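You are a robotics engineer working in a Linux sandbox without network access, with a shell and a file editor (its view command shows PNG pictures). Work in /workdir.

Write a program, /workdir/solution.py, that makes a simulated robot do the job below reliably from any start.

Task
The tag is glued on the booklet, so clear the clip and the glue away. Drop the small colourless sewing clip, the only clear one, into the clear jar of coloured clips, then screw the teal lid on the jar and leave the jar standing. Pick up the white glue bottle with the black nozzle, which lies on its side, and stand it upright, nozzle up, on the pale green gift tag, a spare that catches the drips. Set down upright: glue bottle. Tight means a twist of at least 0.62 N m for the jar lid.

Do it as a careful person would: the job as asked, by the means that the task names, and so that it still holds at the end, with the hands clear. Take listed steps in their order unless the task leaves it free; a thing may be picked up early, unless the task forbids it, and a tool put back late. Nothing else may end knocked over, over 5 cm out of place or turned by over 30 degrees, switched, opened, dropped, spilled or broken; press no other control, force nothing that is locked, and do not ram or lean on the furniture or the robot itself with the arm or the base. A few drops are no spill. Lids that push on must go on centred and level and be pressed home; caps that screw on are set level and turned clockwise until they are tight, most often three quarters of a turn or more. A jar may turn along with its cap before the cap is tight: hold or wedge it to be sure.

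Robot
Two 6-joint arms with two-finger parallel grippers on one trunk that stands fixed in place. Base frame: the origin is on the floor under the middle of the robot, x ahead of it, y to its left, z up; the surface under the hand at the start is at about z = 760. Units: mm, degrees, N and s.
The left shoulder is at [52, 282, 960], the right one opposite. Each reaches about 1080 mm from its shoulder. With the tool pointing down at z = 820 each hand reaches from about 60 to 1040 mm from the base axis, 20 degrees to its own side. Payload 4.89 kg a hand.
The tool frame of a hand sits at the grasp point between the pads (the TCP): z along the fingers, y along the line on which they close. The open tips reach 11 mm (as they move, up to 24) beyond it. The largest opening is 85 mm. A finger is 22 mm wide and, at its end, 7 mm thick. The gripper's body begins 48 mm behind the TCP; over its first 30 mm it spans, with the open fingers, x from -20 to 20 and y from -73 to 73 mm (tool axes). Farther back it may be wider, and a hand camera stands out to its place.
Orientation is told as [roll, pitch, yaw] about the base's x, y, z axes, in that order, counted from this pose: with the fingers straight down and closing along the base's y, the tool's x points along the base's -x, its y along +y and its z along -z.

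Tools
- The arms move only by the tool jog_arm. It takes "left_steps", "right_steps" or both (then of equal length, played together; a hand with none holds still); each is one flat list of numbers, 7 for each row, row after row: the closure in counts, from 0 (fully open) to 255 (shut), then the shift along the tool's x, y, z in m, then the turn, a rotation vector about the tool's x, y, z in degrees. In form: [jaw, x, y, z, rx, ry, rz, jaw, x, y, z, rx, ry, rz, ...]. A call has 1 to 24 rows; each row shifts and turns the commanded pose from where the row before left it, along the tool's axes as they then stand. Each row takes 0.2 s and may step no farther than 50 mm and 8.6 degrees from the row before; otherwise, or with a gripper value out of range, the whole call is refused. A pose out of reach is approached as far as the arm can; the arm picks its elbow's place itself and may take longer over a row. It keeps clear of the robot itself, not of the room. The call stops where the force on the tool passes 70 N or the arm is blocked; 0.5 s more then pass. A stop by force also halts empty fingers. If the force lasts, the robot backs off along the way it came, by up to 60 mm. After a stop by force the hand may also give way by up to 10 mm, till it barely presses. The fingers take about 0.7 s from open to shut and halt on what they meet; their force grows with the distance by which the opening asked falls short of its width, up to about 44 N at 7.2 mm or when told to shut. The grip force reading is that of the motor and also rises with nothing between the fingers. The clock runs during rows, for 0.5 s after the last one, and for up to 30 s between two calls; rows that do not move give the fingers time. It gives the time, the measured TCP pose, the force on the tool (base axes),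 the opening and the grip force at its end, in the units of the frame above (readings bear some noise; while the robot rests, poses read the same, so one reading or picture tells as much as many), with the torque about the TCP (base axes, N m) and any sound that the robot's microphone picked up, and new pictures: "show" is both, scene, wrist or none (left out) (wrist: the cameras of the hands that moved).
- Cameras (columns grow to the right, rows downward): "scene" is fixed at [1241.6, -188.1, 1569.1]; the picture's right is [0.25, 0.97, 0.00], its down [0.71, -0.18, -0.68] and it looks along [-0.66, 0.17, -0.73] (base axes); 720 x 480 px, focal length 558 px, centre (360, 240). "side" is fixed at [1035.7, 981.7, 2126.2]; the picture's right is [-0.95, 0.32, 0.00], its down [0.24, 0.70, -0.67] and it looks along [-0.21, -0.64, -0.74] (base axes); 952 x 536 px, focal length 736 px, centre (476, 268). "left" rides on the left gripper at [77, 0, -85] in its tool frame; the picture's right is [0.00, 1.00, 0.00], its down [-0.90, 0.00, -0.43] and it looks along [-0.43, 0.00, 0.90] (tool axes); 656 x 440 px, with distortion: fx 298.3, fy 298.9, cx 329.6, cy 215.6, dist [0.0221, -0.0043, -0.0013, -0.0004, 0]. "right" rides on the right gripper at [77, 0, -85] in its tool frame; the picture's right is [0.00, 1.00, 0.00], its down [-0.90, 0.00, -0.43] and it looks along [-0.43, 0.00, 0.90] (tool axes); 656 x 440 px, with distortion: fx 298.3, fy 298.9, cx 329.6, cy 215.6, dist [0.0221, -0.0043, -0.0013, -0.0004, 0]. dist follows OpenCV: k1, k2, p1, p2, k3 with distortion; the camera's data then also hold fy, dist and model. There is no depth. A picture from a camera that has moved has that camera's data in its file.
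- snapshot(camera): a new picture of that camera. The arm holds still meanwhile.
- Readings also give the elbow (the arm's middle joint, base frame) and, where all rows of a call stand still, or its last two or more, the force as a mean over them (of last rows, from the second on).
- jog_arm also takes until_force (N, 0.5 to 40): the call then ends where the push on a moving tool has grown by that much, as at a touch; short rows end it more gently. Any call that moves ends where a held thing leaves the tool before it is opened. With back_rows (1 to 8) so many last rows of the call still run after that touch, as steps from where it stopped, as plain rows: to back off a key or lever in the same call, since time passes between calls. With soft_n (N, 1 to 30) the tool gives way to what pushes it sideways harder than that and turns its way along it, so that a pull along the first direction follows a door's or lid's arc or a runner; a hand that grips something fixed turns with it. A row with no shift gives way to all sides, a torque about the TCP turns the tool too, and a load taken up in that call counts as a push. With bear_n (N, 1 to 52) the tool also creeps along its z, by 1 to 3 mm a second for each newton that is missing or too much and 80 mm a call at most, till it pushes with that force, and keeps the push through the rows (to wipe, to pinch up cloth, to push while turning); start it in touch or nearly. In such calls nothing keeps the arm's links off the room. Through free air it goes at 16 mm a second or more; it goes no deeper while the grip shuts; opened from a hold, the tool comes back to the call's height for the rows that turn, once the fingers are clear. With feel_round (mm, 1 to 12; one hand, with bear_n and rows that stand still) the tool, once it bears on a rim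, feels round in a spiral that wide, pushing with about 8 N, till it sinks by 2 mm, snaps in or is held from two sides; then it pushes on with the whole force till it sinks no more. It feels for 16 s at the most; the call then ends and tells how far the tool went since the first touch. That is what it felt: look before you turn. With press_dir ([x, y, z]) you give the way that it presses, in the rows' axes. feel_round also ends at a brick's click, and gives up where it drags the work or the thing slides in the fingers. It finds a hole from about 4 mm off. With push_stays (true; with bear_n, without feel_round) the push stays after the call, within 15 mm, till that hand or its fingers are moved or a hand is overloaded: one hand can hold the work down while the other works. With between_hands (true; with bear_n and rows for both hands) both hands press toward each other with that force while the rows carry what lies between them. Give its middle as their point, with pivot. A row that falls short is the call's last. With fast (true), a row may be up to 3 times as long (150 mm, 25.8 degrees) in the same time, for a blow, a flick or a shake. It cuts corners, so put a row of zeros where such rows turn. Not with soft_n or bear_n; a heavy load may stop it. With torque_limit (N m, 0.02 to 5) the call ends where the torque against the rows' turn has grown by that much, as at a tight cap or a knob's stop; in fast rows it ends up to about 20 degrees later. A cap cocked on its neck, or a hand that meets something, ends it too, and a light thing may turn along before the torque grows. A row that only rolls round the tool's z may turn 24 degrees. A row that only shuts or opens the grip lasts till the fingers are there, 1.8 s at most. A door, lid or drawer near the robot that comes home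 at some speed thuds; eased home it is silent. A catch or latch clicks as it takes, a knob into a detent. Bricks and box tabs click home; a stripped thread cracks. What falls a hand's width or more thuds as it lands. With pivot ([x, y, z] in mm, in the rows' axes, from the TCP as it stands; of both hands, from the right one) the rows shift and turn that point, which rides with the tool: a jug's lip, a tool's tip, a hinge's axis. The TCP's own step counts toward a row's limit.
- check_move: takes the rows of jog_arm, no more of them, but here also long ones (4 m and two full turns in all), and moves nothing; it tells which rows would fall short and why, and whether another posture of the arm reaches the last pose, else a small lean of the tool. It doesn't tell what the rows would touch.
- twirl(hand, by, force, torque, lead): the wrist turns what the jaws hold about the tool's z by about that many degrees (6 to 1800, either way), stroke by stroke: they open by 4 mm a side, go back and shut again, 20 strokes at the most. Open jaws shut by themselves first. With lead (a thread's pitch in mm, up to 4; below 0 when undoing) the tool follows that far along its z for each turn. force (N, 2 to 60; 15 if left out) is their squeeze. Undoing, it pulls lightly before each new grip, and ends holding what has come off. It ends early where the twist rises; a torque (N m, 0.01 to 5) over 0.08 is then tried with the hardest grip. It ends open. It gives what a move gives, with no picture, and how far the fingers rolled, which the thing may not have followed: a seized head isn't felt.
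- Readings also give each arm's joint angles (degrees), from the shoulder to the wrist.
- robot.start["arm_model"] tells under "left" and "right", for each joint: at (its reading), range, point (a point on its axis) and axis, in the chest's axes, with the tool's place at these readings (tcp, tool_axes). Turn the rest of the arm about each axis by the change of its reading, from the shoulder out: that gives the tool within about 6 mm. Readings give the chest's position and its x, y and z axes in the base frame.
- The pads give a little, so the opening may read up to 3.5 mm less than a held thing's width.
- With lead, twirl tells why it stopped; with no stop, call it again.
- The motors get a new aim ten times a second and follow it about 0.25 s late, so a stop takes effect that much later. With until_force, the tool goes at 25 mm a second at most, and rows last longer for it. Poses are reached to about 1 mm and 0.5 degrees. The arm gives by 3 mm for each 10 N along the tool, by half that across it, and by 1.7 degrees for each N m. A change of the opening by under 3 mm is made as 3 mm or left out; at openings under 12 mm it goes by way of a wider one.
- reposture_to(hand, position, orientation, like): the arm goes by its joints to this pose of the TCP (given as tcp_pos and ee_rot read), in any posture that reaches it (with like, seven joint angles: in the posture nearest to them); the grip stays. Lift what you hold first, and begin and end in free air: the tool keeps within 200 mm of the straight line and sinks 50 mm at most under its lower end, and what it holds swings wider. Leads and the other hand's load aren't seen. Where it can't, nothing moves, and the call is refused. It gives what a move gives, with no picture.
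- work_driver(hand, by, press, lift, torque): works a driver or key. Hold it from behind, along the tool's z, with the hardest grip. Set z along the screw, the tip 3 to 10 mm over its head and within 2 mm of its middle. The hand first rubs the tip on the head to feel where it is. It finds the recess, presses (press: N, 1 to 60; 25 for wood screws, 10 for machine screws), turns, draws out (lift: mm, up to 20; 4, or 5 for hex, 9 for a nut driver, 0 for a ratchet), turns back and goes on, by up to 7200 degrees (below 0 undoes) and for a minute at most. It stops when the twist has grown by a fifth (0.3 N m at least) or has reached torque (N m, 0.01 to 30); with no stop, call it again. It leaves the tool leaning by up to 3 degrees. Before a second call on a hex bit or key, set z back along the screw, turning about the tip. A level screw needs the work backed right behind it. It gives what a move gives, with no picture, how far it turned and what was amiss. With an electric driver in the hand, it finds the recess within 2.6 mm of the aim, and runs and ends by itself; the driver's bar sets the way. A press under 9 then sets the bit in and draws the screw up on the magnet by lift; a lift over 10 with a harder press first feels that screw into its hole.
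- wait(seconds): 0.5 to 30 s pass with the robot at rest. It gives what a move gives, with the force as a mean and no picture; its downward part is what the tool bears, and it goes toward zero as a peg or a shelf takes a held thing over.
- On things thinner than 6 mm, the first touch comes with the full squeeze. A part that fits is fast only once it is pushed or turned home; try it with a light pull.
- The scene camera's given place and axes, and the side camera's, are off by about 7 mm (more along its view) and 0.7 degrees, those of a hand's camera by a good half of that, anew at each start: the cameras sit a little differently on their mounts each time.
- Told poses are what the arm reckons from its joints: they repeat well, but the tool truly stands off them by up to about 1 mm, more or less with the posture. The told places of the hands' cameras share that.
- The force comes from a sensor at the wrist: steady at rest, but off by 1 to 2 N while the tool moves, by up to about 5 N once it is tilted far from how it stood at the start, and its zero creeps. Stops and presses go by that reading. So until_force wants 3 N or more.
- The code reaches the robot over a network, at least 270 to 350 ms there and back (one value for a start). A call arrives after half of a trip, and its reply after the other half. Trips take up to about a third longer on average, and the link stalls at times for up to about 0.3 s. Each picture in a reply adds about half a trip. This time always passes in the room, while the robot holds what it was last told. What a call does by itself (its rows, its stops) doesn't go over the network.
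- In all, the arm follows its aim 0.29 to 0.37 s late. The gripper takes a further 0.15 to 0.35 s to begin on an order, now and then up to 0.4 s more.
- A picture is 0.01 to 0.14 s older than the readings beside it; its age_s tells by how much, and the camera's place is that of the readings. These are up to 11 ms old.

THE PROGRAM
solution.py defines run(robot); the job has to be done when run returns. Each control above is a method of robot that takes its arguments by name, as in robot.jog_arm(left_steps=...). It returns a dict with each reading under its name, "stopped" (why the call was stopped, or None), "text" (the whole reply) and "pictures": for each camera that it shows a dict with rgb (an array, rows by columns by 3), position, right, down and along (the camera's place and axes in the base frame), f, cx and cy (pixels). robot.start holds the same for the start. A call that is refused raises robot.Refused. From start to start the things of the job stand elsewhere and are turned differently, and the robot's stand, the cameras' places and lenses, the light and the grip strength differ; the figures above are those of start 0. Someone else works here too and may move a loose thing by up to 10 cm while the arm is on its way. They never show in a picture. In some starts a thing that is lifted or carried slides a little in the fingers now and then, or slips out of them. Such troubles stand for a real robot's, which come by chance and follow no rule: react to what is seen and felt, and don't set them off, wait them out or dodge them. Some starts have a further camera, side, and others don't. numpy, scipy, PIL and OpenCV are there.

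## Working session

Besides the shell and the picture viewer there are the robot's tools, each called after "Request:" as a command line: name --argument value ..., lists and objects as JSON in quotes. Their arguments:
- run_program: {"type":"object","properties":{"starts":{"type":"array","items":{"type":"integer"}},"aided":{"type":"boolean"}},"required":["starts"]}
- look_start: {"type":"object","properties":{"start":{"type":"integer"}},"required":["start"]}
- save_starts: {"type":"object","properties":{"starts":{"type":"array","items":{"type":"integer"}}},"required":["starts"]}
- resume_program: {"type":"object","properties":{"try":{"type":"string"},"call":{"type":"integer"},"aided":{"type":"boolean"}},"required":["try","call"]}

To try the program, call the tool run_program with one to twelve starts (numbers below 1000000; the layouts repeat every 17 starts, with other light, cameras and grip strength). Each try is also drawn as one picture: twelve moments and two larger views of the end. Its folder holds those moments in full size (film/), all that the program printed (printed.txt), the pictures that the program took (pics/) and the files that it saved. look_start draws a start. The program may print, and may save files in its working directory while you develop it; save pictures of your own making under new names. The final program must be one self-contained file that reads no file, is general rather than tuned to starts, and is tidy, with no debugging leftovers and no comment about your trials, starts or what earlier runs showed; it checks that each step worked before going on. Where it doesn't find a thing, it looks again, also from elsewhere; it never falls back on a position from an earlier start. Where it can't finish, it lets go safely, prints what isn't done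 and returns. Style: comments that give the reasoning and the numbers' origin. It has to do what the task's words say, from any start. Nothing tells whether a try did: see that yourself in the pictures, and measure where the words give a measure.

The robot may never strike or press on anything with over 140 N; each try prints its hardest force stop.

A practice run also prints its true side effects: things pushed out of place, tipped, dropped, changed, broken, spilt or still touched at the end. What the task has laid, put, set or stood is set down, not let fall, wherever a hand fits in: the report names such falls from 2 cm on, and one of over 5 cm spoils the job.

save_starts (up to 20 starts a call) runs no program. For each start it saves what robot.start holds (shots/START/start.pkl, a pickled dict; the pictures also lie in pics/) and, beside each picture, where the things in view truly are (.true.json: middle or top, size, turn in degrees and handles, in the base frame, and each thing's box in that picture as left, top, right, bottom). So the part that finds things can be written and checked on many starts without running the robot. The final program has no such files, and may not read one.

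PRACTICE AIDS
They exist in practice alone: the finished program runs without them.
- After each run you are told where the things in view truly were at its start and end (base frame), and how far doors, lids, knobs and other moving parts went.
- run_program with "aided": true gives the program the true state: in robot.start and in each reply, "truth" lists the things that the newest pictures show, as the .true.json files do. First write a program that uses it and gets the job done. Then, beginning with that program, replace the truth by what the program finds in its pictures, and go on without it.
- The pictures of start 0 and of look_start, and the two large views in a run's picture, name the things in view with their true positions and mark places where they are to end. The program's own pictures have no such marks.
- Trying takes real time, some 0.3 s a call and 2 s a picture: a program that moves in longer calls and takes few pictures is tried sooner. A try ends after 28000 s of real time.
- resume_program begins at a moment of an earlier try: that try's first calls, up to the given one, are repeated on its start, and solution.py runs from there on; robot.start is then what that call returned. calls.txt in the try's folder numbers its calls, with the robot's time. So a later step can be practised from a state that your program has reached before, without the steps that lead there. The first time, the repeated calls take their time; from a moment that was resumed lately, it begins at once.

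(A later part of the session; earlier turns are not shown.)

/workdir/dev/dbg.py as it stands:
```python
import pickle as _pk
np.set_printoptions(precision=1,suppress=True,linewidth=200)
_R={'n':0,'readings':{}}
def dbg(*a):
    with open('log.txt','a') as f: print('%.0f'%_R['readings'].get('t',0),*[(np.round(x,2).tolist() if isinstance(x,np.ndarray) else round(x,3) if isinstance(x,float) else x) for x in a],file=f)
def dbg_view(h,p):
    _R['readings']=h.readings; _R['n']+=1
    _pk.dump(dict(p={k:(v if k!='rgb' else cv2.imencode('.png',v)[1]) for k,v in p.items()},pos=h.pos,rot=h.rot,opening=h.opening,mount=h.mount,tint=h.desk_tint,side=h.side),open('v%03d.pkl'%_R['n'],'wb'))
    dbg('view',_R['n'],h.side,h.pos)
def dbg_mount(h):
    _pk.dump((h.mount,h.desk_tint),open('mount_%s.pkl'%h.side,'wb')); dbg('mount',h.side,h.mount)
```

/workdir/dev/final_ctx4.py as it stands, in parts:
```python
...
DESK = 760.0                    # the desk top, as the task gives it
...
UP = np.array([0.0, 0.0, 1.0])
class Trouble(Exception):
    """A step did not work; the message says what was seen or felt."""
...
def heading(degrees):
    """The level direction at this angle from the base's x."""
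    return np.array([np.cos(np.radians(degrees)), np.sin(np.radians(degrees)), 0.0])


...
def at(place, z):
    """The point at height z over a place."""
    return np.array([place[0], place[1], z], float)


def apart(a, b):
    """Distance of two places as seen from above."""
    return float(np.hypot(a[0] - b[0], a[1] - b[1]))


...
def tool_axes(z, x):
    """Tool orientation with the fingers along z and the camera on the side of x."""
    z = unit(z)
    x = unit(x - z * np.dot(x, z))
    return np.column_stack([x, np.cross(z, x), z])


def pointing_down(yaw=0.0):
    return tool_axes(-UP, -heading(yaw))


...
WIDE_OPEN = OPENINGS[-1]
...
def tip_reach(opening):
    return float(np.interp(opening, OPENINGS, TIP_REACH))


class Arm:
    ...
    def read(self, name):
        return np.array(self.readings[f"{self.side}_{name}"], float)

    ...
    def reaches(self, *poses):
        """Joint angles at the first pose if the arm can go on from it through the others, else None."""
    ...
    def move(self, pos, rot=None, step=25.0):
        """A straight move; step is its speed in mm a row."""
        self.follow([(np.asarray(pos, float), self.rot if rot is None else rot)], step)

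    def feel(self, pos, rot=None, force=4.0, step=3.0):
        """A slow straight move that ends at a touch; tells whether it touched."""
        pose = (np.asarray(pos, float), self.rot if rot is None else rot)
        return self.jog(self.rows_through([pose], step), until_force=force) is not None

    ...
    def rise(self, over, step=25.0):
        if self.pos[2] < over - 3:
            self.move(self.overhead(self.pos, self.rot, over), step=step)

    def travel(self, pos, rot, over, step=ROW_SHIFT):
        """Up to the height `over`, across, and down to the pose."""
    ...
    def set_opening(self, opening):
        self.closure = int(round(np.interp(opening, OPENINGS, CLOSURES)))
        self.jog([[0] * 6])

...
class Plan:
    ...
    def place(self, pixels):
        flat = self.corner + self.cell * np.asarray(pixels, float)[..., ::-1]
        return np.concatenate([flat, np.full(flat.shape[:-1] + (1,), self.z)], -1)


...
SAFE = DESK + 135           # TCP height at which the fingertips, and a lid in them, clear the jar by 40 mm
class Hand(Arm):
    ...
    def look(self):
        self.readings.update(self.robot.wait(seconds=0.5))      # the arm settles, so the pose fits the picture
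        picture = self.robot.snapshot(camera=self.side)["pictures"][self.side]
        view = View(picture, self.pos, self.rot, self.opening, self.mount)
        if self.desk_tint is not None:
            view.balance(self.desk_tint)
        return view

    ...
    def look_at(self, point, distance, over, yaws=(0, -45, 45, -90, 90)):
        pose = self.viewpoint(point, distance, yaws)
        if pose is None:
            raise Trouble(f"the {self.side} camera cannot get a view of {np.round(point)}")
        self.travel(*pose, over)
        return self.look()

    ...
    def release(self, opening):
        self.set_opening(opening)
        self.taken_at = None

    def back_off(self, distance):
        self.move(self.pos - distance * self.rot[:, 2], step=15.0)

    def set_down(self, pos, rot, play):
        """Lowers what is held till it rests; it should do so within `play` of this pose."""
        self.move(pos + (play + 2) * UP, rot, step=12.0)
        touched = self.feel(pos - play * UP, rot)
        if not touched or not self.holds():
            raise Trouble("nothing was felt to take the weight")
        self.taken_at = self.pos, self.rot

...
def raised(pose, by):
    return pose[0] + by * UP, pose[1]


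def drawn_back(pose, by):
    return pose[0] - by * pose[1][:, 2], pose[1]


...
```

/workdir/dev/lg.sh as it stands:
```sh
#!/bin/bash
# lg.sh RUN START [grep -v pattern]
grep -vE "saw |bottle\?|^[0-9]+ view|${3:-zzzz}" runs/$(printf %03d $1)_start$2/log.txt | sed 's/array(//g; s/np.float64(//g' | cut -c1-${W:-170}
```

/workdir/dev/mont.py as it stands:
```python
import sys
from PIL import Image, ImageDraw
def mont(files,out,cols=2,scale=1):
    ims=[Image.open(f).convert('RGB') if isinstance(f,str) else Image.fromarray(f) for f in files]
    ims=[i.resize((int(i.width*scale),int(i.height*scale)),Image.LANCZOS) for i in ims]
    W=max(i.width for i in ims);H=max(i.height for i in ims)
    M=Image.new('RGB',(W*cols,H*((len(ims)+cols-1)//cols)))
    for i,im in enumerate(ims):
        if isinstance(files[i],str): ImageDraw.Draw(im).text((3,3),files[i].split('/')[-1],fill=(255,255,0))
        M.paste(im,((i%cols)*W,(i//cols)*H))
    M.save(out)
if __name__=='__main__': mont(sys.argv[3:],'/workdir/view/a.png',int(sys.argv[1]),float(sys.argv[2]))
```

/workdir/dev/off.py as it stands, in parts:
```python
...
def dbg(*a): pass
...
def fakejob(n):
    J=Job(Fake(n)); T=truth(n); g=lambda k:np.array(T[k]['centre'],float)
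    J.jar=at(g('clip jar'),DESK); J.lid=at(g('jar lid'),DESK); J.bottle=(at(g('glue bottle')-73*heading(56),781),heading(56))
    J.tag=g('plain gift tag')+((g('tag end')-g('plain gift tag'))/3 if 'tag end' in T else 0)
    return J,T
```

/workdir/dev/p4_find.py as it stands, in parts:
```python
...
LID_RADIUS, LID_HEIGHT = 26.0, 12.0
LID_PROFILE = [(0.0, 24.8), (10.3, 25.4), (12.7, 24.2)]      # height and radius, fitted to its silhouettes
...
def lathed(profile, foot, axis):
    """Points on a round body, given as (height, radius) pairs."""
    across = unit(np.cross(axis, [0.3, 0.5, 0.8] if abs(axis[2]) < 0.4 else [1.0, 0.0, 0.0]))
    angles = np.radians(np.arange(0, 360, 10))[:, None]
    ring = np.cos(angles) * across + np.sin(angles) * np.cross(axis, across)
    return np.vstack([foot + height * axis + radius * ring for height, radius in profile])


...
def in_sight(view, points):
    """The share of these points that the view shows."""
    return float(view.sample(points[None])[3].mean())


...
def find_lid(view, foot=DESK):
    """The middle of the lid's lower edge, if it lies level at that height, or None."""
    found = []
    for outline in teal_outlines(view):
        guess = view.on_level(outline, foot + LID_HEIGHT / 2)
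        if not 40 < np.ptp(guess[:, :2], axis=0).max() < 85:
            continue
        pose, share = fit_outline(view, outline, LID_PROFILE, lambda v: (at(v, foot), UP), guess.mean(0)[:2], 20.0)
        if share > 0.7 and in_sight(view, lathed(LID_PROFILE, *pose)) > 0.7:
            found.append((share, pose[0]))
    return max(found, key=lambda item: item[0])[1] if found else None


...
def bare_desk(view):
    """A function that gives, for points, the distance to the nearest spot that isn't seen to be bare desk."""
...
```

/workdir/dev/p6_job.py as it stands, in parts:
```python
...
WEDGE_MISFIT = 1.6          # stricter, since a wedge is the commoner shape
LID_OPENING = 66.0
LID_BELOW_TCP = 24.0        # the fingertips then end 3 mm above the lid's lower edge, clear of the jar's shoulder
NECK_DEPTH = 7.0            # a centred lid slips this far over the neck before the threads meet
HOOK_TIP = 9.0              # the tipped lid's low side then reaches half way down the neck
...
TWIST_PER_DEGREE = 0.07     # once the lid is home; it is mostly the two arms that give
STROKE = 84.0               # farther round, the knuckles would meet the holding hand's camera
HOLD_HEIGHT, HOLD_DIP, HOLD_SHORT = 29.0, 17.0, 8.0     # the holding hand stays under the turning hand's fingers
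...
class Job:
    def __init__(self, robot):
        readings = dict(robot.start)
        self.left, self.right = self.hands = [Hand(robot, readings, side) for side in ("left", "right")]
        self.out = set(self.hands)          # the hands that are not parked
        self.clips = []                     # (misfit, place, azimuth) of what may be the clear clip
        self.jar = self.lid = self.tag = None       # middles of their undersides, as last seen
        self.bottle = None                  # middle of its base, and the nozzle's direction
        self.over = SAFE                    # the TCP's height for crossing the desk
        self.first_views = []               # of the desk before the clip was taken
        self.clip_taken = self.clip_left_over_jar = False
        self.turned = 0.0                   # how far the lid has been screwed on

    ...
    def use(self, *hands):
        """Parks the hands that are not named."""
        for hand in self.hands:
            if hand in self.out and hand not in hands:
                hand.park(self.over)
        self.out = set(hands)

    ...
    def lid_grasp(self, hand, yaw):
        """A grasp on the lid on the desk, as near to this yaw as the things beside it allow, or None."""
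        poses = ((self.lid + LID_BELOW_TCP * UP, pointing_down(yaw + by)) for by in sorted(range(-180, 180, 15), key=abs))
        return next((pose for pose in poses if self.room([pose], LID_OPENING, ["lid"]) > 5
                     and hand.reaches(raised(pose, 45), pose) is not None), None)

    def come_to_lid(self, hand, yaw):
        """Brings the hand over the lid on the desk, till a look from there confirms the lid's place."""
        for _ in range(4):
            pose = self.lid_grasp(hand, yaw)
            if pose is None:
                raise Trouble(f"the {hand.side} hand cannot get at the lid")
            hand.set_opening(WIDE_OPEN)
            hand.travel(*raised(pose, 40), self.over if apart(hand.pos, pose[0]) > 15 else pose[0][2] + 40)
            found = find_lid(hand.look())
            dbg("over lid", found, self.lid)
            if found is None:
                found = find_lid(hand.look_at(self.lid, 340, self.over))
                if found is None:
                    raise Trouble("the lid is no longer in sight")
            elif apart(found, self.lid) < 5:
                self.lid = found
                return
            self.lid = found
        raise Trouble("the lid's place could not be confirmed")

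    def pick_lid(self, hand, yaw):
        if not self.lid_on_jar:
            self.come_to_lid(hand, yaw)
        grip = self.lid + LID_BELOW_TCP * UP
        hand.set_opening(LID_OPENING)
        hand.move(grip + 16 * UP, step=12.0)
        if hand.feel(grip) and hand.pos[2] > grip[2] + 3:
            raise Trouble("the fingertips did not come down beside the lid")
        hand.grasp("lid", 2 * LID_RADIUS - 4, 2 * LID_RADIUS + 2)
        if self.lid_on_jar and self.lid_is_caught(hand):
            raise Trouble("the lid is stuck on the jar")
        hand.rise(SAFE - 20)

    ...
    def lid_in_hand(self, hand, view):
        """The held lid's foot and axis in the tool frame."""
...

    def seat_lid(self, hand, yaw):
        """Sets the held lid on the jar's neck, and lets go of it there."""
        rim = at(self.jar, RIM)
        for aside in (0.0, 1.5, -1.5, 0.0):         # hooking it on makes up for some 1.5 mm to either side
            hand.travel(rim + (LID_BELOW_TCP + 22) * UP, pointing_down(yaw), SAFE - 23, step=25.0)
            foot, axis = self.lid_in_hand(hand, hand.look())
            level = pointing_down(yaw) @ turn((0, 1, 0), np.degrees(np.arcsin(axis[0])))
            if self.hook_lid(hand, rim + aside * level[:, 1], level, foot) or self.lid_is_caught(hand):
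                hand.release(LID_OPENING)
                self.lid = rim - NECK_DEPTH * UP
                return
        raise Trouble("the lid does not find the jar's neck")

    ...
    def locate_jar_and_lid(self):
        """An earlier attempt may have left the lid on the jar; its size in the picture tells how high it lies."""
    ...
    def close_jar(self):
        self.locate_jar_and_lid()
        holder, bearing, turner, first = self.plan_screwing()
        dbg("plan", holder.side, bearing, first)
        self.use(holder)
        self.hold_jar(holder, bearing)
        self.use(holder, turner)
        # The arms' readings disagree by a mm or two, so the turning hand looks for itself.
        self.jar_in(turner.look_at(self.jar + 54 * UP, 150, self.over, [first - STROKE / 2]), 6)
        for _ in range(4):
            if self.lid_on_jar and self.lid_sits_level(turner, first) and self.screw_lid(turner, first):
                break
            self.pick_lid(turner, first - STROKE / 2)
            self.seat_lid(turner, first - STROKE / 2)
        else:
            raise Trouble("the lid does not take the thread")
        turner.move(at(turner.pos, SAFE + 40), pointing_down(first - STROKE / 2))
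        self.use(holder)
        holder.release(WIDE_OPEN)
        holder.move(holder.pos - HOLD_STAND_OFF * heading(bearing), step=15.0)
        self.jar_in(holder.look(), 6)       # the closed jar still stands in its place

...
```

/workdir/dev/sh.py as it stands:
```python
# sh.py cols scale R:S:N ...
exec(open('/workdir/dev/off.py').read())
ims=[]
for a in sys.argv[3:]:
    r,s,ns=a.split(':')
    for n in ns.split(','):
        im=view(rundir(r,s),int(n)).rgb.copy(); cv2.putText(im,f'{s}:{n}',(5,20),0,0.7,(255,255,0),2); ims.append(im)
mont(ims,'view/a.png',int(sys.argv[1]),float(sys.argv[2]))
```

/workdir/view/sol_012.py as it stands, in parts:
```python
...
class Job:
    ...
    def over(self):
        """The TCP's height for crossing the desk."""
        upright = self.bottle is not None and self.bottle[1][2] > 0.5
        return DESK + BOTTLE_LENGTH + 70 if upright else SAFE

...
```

```bash
cd /workdir; python3 dev/sh.py 3 0.7 23:32:19,23,24; dev/lg.sh 23 32 | sed -n '/^243 lid in hand/,$p' | head -36 | cut -c1-110
```

```text
243 lid in hand [-2.22, -0.75, 27.18] [0.04, 0.0, -1.0]
248 lid touch [-0.1, -0.22, -1.19] [0.5, -0.7, 1.1]
251    press [1.86, -2.21, -3.96] [-1.0, 1.9, 11.8] [0.06, -0.21, 0.01]
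252    press [1.7, -2.88, -3.86] [-1.4, 0.4, 12.2] [0.08, -0.12, -0.02]
254    press [1.71, -3.14, -3.96] [-0.7, -0.5, 12.8] [0.17, -0.12, -0.03]
255    press [1.99, -3.25, -3.96] [0.5, -0.1, 14.7] [-0.05, 0.24, 0.01]
256    press [1.84, -3.31, -3.86] [1.4, -1.4, 10.3] [0.26, 0.02, -0.04]
258    press [2.04, -3.61, -3.86] [1.3, -0.3, 11.1] [-0.06, -0.16, 0.01]
259    press [2.12, -3.75, -3.86] [0.0, -0.1, 14.8] [0.08, 0.17, -0.06]
261    press [1.8, -3.46, -3.86] [1.2, -1.9, 12.1] [0.14, -0.18, -0.06]
262    press [1.86, -3.65, -3.96] [0.0, -0.7, 13.6] [0.28, -0.09, -0.06]
263    press [2.14, -3.98, -4.06] [0.2, -0.1, 12.2] [0.07, -0.24, -0.05]
265    press [2.15, -3.65, -4.06] [-0.1, -1.7, 12.3] [0.02, -0.14, -0.02]
266    press [1.96, -3.81, -4.05] [2.4, -1.2, 11.6] [-0.03, 0.07, -0.03]
268    press [2.2, -3.96, -4.05] [1.4, -1.4, 11.2] [-0.02, 0.05, -0.04]
269    press [2.27, -3.78, -4.05] [-0.8, -1.4, 12.0] [0.09, -0.22, -0.05]
270    press [1.88, -3.63, -4.25] [2.0, -0.8, 11.0] [-0.02, 0.0, -0.03]
272    press [1.59, -2.88, -4.14] [-1.1, -0.1, 11.8] [-0.02, -0.15, -0.03]
274 caught False [803.7, 29.1, 854.4] [0.4, -0.7, -0.1]
279 near [-0.26, -1.73, -1.32] 0.946
279 lid in hand [-1.6, -0.7, 25.32] [0.05, -0.0, -1.0]
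283 lid touch [0.56, -0.04, -0.26] [0.8, -0.5, 0.7]
286    press [2.07, -1.81, -2.32] [0.9, 2.0, 10.7] [0.26, 0.03, -0.04]
288    press [2.24, -2.11, -2.52] [1.8, 1.5, 12.2] [0.31, -0.01, -0.05]
289    press [2.46, -2.11, -2.52] [2.0, 2.0, 12.4] [0.3, 0.07, -0.07]
290    press [2.33, -2.18, -2.62] [1.0, 3.3, 12.9] [-0.01, 0.19, -0.06]
292    press [1.91, -2.29, -2.62] [0.3, 2.3, 10.2] [-0.09, 0.08, -0.04]
293    press [2.26, -2.81, -2.61] [-0.9, 0.6, 13.2] [0.27, -0.16, -0.01]
295    press [2.15, -2.3, -2.61] [-0.4, 2.8, 12.5] [-0.03, 0.05, -0.03]
296    press [2.08, -2.68, -2.61] [0.9, 0.3, 11.2] [-0.1, -0.08, 0.02]
297    press [2.13, -2.85, -2.61] [1.1, -0.3, 12.9] [0.11, 0.18, 0.0]
299    press [2.3, -3.2, -2.71] [1.9, -0.8, 11.0] [0.12, 0.2, -0.02]
300    press [2.39, -3.48, -2.91] [0.8, -1.4, 12.0] [0.14, 0.16, 0.0]
302    press [2.41, -3.59, -2.81] [0.5, -0.2, 11.9] [0.05, -0.17, -0.03]
303    press [2.6, -3.47, -2.91] [-1.0, -0.5, 11.9] [-0.07, -0.16, -0.03]
304    press [2.66, -3.7, -2.91] [0.8, -0.2, 11.4] [-0.06, -0.15, -0.01]
```

View /workdir/view/a.png

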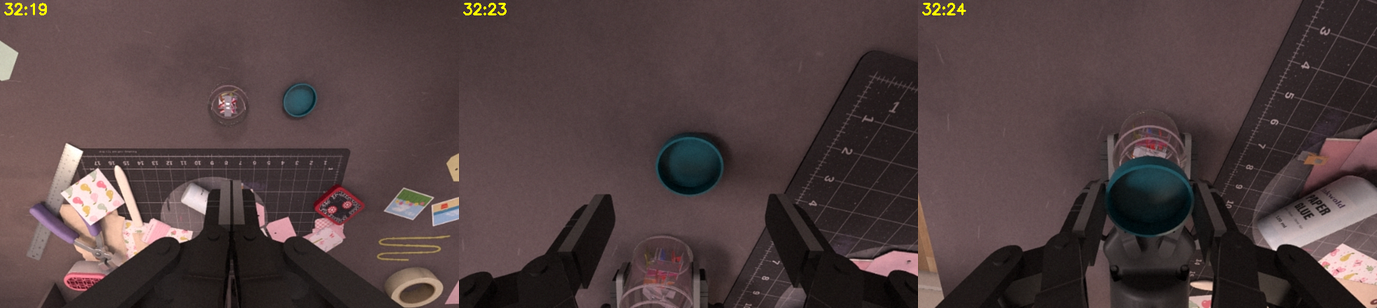

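```bash
cd /workdir
python3 - <<'E'
s=open('dev/p4_find.py').read()
s=s.replace("if share > 0.7 and in_sight(view, lathed(LID_PROFILE, *pose)) > 0.7:","if share > 0.6 and in_sight(view, lathed(LID_PROFILE, *pose)) > 0.7:")
open('dev/p4_find.py','w').write(s)

s=open('dev/p6_job.py').read()
old=s[s.index("    def come_to_lid("):s.index("    def pick_lid(")]
new='''    def come_to_lid(self, hand, yaw):
        """Brings the hand over the lid on the desk, till a look confirms the lid's place."""
        confirmed = False
        for _ in range(4):
            pose = self.lid_grasp(hand, yaw)
            if pose is None:
                raise Trouble(f"the {hand.side} hand cannot get at the lid")
            hand.set_opening(WIDE_OPEN)
            hand.travel(*raised(pose, 40), self.over if apart(hand.pos, pose[0]) > 15 else pose[0][2] + 40)
            close = find_lid(hand.look())
            dbg("over lid", close, self.lid)
            if close is None and confirmed:
                return      # glare spoils the close look, but the wide one has just shown it here
            found = find_lid(hand.look_at(self.lid, 340, self.over)) if close is None else close
            if found is None:
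                raise Trouble("the lid is no longer in sight")
            self.lid, confirmed = found, apart(found, self.lid) < 5
            if close is not None and confirmed:
                return
        raise Trouble("the lid's place could not be confirmed")

'''
s=s.replace(old,new)
s=s.replace('''        hand.grasp("lid", 2 * LID_RADIUS - 4, 2 * LID_RADIUS + 2)
        if self.lid_on_jar and''','''        hand.grasp("lid", *LID_WIDTHS)
        self.lid_taken = True
        if self.lid_on_jar and''')
s=s.replace('hand.grasp("lid", 2 * LID_RADIUS - 4, 2 * LID_RADIUS + 2)','hand.grasp("lid", *LID_WIDTHS)')
s=s.replace('''LID_OPENING = 66.0
''','''LID_OPENING = 66.0
LID_WIDTHS = 2 * LID_RADIUS - 4, 2 * LID_RADIUS + 2     # as the opening may read, with the pads' give
''')
s=s.replace('''        self.turned = 0.0   ''','''        self.lid_taken = False
        self.turned = 0.0   ''')
s=s.replace('''    def seat_lid(''','''    def lid_is_upturned(self, hand):
        """Feels whether the lid on the desk lies open side up: the shut fingers then meet nothing half way down."""
        self.come_to_lid(hand, 0)
        hand.set_opening(0)
        hand.move(self.lid + (tip_reach(0) + LID_HEIGHT + 10) * UP, step=12.0)
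        touched = hand.feel(self.lid + (tip_reach(0) + LID_HEIGHT / 2) * UP)
        dbg("upturned?", not touched, hand.pos)
        hand.rise(SAFE)
        return not touched

    def right_lid(self):
        """A lid that has fallen may lie open side up. Passing it to the other hand, palm to palm, turns it over."""
        giver, taker = sorted(self.hands, key=lambda hand: apart(hand.points[0], self.lid))
        self.use(giver)
        if not self.lid_is_upturned(giver):
            return
        clearance = bare_desk(giver.look_at(at((660.0, 0.0), DESK), 420, self.over))
        spots = np.array([(x, y, DESK) for x in range(560, 701, 20) for y in range(-120, 121, 20)])
        spot = spots[np.argmax(np.minimum(clearance(spots), 70) + spots[:, 1] * giver.outward / 20)]
        end = spot + LID_BELOW_TCP * UP, pointing_down()
        across = heading(-90 * giver.outward)
        self.pick_lid(giver, 0)
        giver.travel(HANDOVER, tool_axes(across, UP), self.over, step=25.0)
        foot, _ = self.lid_in_hand(giver, giver.look())
        # The two pairs of fingers stand crosswise, and each reaches 9 mm over the lid from its own side.
        grasp = giver.pos + giver.rot @ foot + (LID_BELOW_TCP - LID_HEIGHT) * across, tool_axes(-across, -heading(0))
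        self.use(giver, taker)
        taker.set_opening(LID_OPENING)
        taker.travel(*drawn_back(grasp, 60), self.over)
        if taker.feel(*grasp, force=6.0, step=5.0):
            raise Trouble("the hands met before the lid was between the fingers")
        taker.grasp("lid", *LID_WIDTHS)
        taker.taken_at = end
        giver.release(LID_OPENING)
        giver.back_off(60)
        self.use(taker)
        taker.travel(*raised(end, 40), self.over, step=25.0)
        taker.set_down(*end, 8.0)
        taker.release(LID_OPENING)
        self.lid = spot

    def seat_lid(''')
s=s.replace('''STROKE = 84.0  ''','''HANDOVER = np.array([600.0, 0.0, DESK + 260])           # where both hands can lie level and face each other
STROKE = 84.0  ''')
s=s.replace('''        self.locate_jar_and_lid()
        holder,''','''        self.locate_jar_and_lid()
        if self.lid_taken and not self.lid_on_jar:
            self.right_lid()
        holder,''')
open('dev/p6_job.py','w').write(s)
E
cat > dev/t39.py <<'E'
exec(open('/workdir/dev/off.py').read())
for n in (0,3,7,12):
  J,T=fakejob(n)
  for H in ([600,0,1020],[550,0,1000],[650,0,1000]):
    for giver,taker in ((J.left,J.right),(J.right,J.left)):
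        across=heading(-90*giver.outward); g=np.array(H,float),tool_axes(across,UP); t=g[0]+36*across,tool_axes(-across,-heading(0))
        print(n,H,giver.side,giver.reaches(g,drawn_back(g,60)),taker.reaches(drawn_back(t,60),t))
  if n==3: break
E
python3 dev/t39.py; grep -n -B1 -A3 " 20[0-9]\.[0-9] s" runs/023_start33/calls.txt | head -12
```

```text
0 [600, 0, 1020] left None None
0 [600, 0, 1020] right None None
0 [550, 0, 1000] left None None
0 [550, 0, 1000] right None None
0 [650, 0, 1000] left None None
0 [650, 0, 1000] right None None
3 [600, 0, 1020] left None None
3 [600, 0, 1020] right None None
3 [550, 0, 1000] left None None
3 [550, 0, 1000] right None None
3 [650, 0, 1000] left None None
3 [650, 0, 1000] right None None
113-113 199.8 s jog_arm
114:114 205.1 s jog_arm
115:115 208.8 s jog_arm
116-116 210.1 s wait
117-117 210.4 s snapshot
118-118 214.8 s jog_arm
```

```bash
cd /workdir && cat dev/build.sh && wc -l dev/p*.py && cat dev/p1_base.py dev/p2_arm.py
```

```text
#!/bin/bash
# build.sh [final] [extra.py] : joins the parts; without "final" the log calls stay in
cd /workdir
if [ "$1" = final ]; then cat dev/p[1-9]_*.py | grep -vE '^\s*dbg(_view|_mount)?\(' > solution.py
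else cat dev/p1_*.py dev/dbg.py dev/p[2-9]_*.py $1 > solution.py; fi
python3 -m py_compile solution.py && wc -l solution.py
   66 dev/p1_base.py
  186 dev/p2_arm.py
  146 dev/p3_view.py
  369 dev/p4_find.py
  138 dev/p5_hand.py
  716 dev/p6_job.py
 1621 total
import contextlib
import itertools

import cv2
import numpy as np
from scipy import ndimage
from scipy.optimize import least_squares, minimize
from scipy.spatial.transform import Rotation

# Lengths are in mm, angles in degrees, forces in N, twists in N m; places are in the base frame.
DESK = 760.0                    # the desk top, as the task gives it
MAT = DESK + 2.0                # the cutting mat is 2 mm thick
UP = np.array([0.0, 0.0, 1.0])


class Trouble(Exception):
    """A step did not work; the message says what was seen or felt."""


def unit(v):
    return np.asarray(v, float) / np.linalg.norm(v)


def heading(degrees):
    """The level direction at this angle from the base's x."""
    return np.array([np.cos(np.radians(degrees)), np.sin(np.radians(degrees)), 0.0])


def azimuth(v):
    return float(np.degrees(np.arctan2(v[1], v[0])))


def at(place, z):
    """The point at height z over a place."""
    return np.array([place[0], place[1], z], float)


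def apart(a, b):
    """Distance of two places as seen from above."""
    return float(np.hypot(a[0] - b[0], a[1] - b[1]))


def upright(axis):
    return axis[2] > 0.7


def turn(axis, degrees):
    return cv2.Rodrigues(np.radians(degrees) * np.asarray(axis, float))[0]


def tool_axes(z, x):
    """Tool orientation with the fingers along z and the camera on the side of x."""
    z = unit(z)
    x = unit(x - z * np.dot(x, z))
    return np.column_stack([x, np.cross(z, x), z])


def pointing_down(yaw=0.0):
    return tool_axes(-UP, -heading(yaw))


def rotation_between(a, b):
    """Rotation vector in degrees, in the axes of a, that turns a into b."""
    return np.degrees(Rotation.from_matrix(a.T @ b).as_rotvec())


# ---------------------------------------------------------------------------------------------
# The arms

# The fingers swing on links, so the tips reach farther past the TCP as they close. Measured by
# touching the desk: closure in counts, the opening it gives, and the tips' reach.
CLOSURES = [255, 230, 200, 150, 100, 50, 0]
OPENINGS = [0.0, 8.7, 18.3, 35.1, 52.5, 68.4, 85.2]
TIP_REACH = [24.1, 24.6, 24.5, 23.3, 20.7, 17.0, 11.0]
WIDE_OPEN = OPENINGS[-1]
ROW_SHIFT, ROW_TURN, ROWS_PER_CALL = 45.0, 8.0, 24      # just within what jog_arm allows


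def tip_reach(opening):
    return float(np.interp(opening, OPENINGS, TIP_REACH))


class Arm:
    """One arm: its readings, its kinematic model and its moves."""

    def __init__(self, robot, readings, side):
        self.robot, self.readings, self.side = robot, readings, side
        self.outward = 1.0 if side == "left" else -1.0
        self.closure = 0
        model = robot.start["arm_model"][side]
        chest_axes = np.array(robot.start["chest axes"], float).T
        chest = np.array(robot.start["chest position"], float)
        self.used = [i for i, axis in enumerate(model["axis"]) if np.linalg.norm(axis) > 0.5]
        self.home = np.array(model["at"], float)[self.used]
        self.limits = np.array(model["range"], float)[self.used]
        self.points = np.array(model["point"], float)[self.used] @ chest_axes.T + chest
        self.axes = [unit(chest_axes @ model["axis"][i]) for i in self.used]
        self.home_pos = chest_axes @ model["tcp"] + chest
        self.home_rot = Rotation.from_matrix(chest_axes @ np.array(model["tool_axes"]).T).as_matrix()

    def read(self, name):
        return np.array(self.readings[f"{self.side}_{name}"], float)

    @property
    def pos(self):
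        return self.read("tcp_pos")

    @property
    def rot(self):
        return Rotation.from_euler("xyz", self.read("ee_rot"), degrees=True).as_matrix() @ pointing_down()

    @property
    def joints(self):
        return self.read("joint angles")[self.used]

    @property
    def opening(self):
        return float(self.read("opening"))

    def forward(self, joints):
        """Tool position and orientation, and each joint's point and axis, at these angles."""
        rot, shift, points, axes = np.eye(3), np.zeros(3), [], []
        for point, axis, angle in zip(self.points, self.axes, joints - self.home):
            points.append(rot @ point + shift)
            axes.append(rot @ axis)
            step = turn(axis, angle)
            shift = shift + rot @ (point - step @ point)
            rot = rot @ step
        return rot @ self.home_pos + shift, rot @ self.home_rot, np.array(points), np.array(axes)

    def solve(self, pos, rot, seed=None):
        """Joint angles for a pose in the posture of the start, or None where it is out of easy reach.

        With a seed the hand's roll is followed on from there; without, it may go either way round.
        """
        joints = np.array(self.home if seed is None else seed, float)
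        if seed is None:
            joints[5] += rotation_between(self.home_rot, tool_axes(-UP, rot[:, 0] - rot[:, 2] * rot[2, 0]))[2] \
                * np.sign(self.axes[5] @ self.home_rot[:, 2])
        for _ in range(40):
            p, r, points, axes = self.forward(joints)
            error = np.r_[pos - p, 300 * Rotation.from_matrix(rot @ r.T).as_rotvec()]    # 300 mm a radian
            if np.linalg.norm(error) < 0.2:
                break
            jacobian = np.vstack([np.cross(axes, p - points).T, 300 * axes.T])
            step = np.linalg.solve(jacobian.T @ jacobian + 25 * np.eye(6), jacobian.T @ error)
            joints += np.degrees(step) * min(1.0, 0.3 / np.abs(step).max())
            joints[:5] = np.clip(joints[:5], self.limits[:5, 0], self.limits[:5, 1])
        else:
            return None
        if seed is None:
            joints[5] = (joints[5] + 180) % 360 - 180
        # Stay off the stops, the stretched elbow and the straight wrist, where small moves swing the arm.
        within = np.all(joints > self.limits[:, 0] + 4) and np.all(joints < self.limits[:, 1] - 4)
        easy = joints[2] > 16 and 14 < joints[4] < 166
        # The wrist's housings are 60 mm in radius and must pass over things 30 mm high.
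        return joints if within and easy and points[3:5, 2].min() > DESK + 100 else None

    def reaches(self, *poses):
        """Joint angles at the first pose if the arm can go on from it through the others, else None."""
        first = joints = self.solve(*poses[0])
        for pose in poses[1:]:
            if joints is None:
                break
            joints = self.solve(*pose, seed=joints)
        return None if joints is None else first

    def jog(self, rows, **options):
        """Plays rows of [shift in mm, turn in degrees]; returns why it stopped early, or None."""
        for i in range(0, len(rows), ROWS_PER_CALL):
            flat = []
            for row in rows[i:i + ROWS_PER_CALL]:
                flat += [self.closure, *(float(v) / 1000 for v in row[:3]), *(float(v) for v in row[3:])]
            self.readings.update(self.robot.jog_arm(**{f"{self.side}_steps": flat}, **options))
            if self.readings["stopped"]:
                return self.readings["stopped"]
        return None

    def rows_through(self, poses, step):
        """Rows from the present pose through these poses, straight from each to the next."""
        rows, pos, rot = [], self.pos, self.rot
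        for next_pos, next_rot in poses:
            shift, spin = next_pos - pos, rotation_between(rot, next_rot)
            count = int(max(1, np.ceil(np.linalg.norm(shift) / step), np.ceil(np.linalg.norm(spin) / ROW_TURN)))
            for _ in range(count):
                rows.append([*(rot.T @ shift / count), *(spin / count)])
                rot = rot @ turn(spin / count, 1.0)
            pos = next_pos
        return rows

    def follow(self, poses, step):
        # Rows count from the commanded pose, which may be a degree off the measured one; after a long way
        # that leaves some mm, which a second call makes up.
        for allowed in (4.0, 6.0):
            stopped = self.jog(self.rows_through(poses, step))
            if stopped:
                raise Trouble(f"the {self.side} arm was {stopped}")
            dbg("miss", self.pos - poses[-1][0], rotation_between(self.rot, poses[-1][1])) if np.linalg.norm(self.pos - poses[-1][0]) > 3 else 0
            if np.linalg.norm(self.pos - poses[-1][0]) < allowed:
                return
            poses = poses[-1:]
        raise Trouble(f"the {self.side} arm fell short of {np.round(poses[-1][0])}")

    def move(self, pos, rot=None, step=25.0):
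        """A straight move; step is its speed in mm a row."""
        self.follow([(np.asarray(pos, float), self.rot if rot is None else rot)], step)

    def feel(self, pos, rot=None, force=4.0, step=3.0):
        """A slow straight move that ends at a touch; tells whether it touched."""
        pose = (np.asarray(pos, float), self.rot if rot is None else rot)
        return self.jog(self.rows_through([pose], step), until_force=force) is not None

    def swing(self, pos, rot, step=ROW_SHIFT):
        """A move through free air. The TCP goes straight; the tool turns as it would with the joints
        moving evenly, which takes it round the way that the joints' ranges allow."""
        goal = self.solve(pos, rot)
        if goal is None:
            raise Trouble(f"the {self.side} arm cannot reach {np.round(pos)}")
        start, start_pos = self.joints, self.pos
        count = int(max(1, np.ceil(np.abs(goal - start).max() / 7), np.ceil(np.linalg.norm(pos - start_pos) / step)))
        poses = [(start_pos + (pos - start_pos) * k / count, self.forward(start + (goal - start) * k / count)[1])
                 for k in range(1, count)]
        self.follow(poses + [(np.asarray(pos, float), rot)], ROW_SHIFT)

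    def overhead(self, pos, rot, over):
        """The point at height `over` above a pose; a little nearer the shoulder where the arm is too short for it."""
        inwards = heading(azimuth(self.points[0] - pos))
        points = (at(pos, over) + by * inwards for by in range(0, 100, 10))
        return next((point for point in points if self.solve(point, rot) is not None), at(pos, over))

    def rise(self, over, step=25.0):
        if self.pos[2] < over - 3:
            self.move(self.overhead(self.pos, self.rot, over), step=step)

    def travel(self, pos, rot, over, step=ROW_SHIFT):
        """Up to the height `over`, across, and down to the pose."""
        self.rise(over, step)
        if pos[2] < over:
            self.swing(self.overhead(pos, rot, over), rot, step)
            self.move(pos, rot, step=min(step, 25.0))
        else:
            self.swing(pos, rot, step)

    def set_opening(self, opening):
        self.closure = int(round(np.interp(opening, OPENINGS, CLOSURES)))
        self.jog([[0] * 6])

    def park(self, over):
        """To the arm's own side, above the desk's near edge and out of the other arm's way."""
        self.travel(np.array([500.0, 380.0 * self.outward, DESK + 280]), pointing_down(), over)
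```

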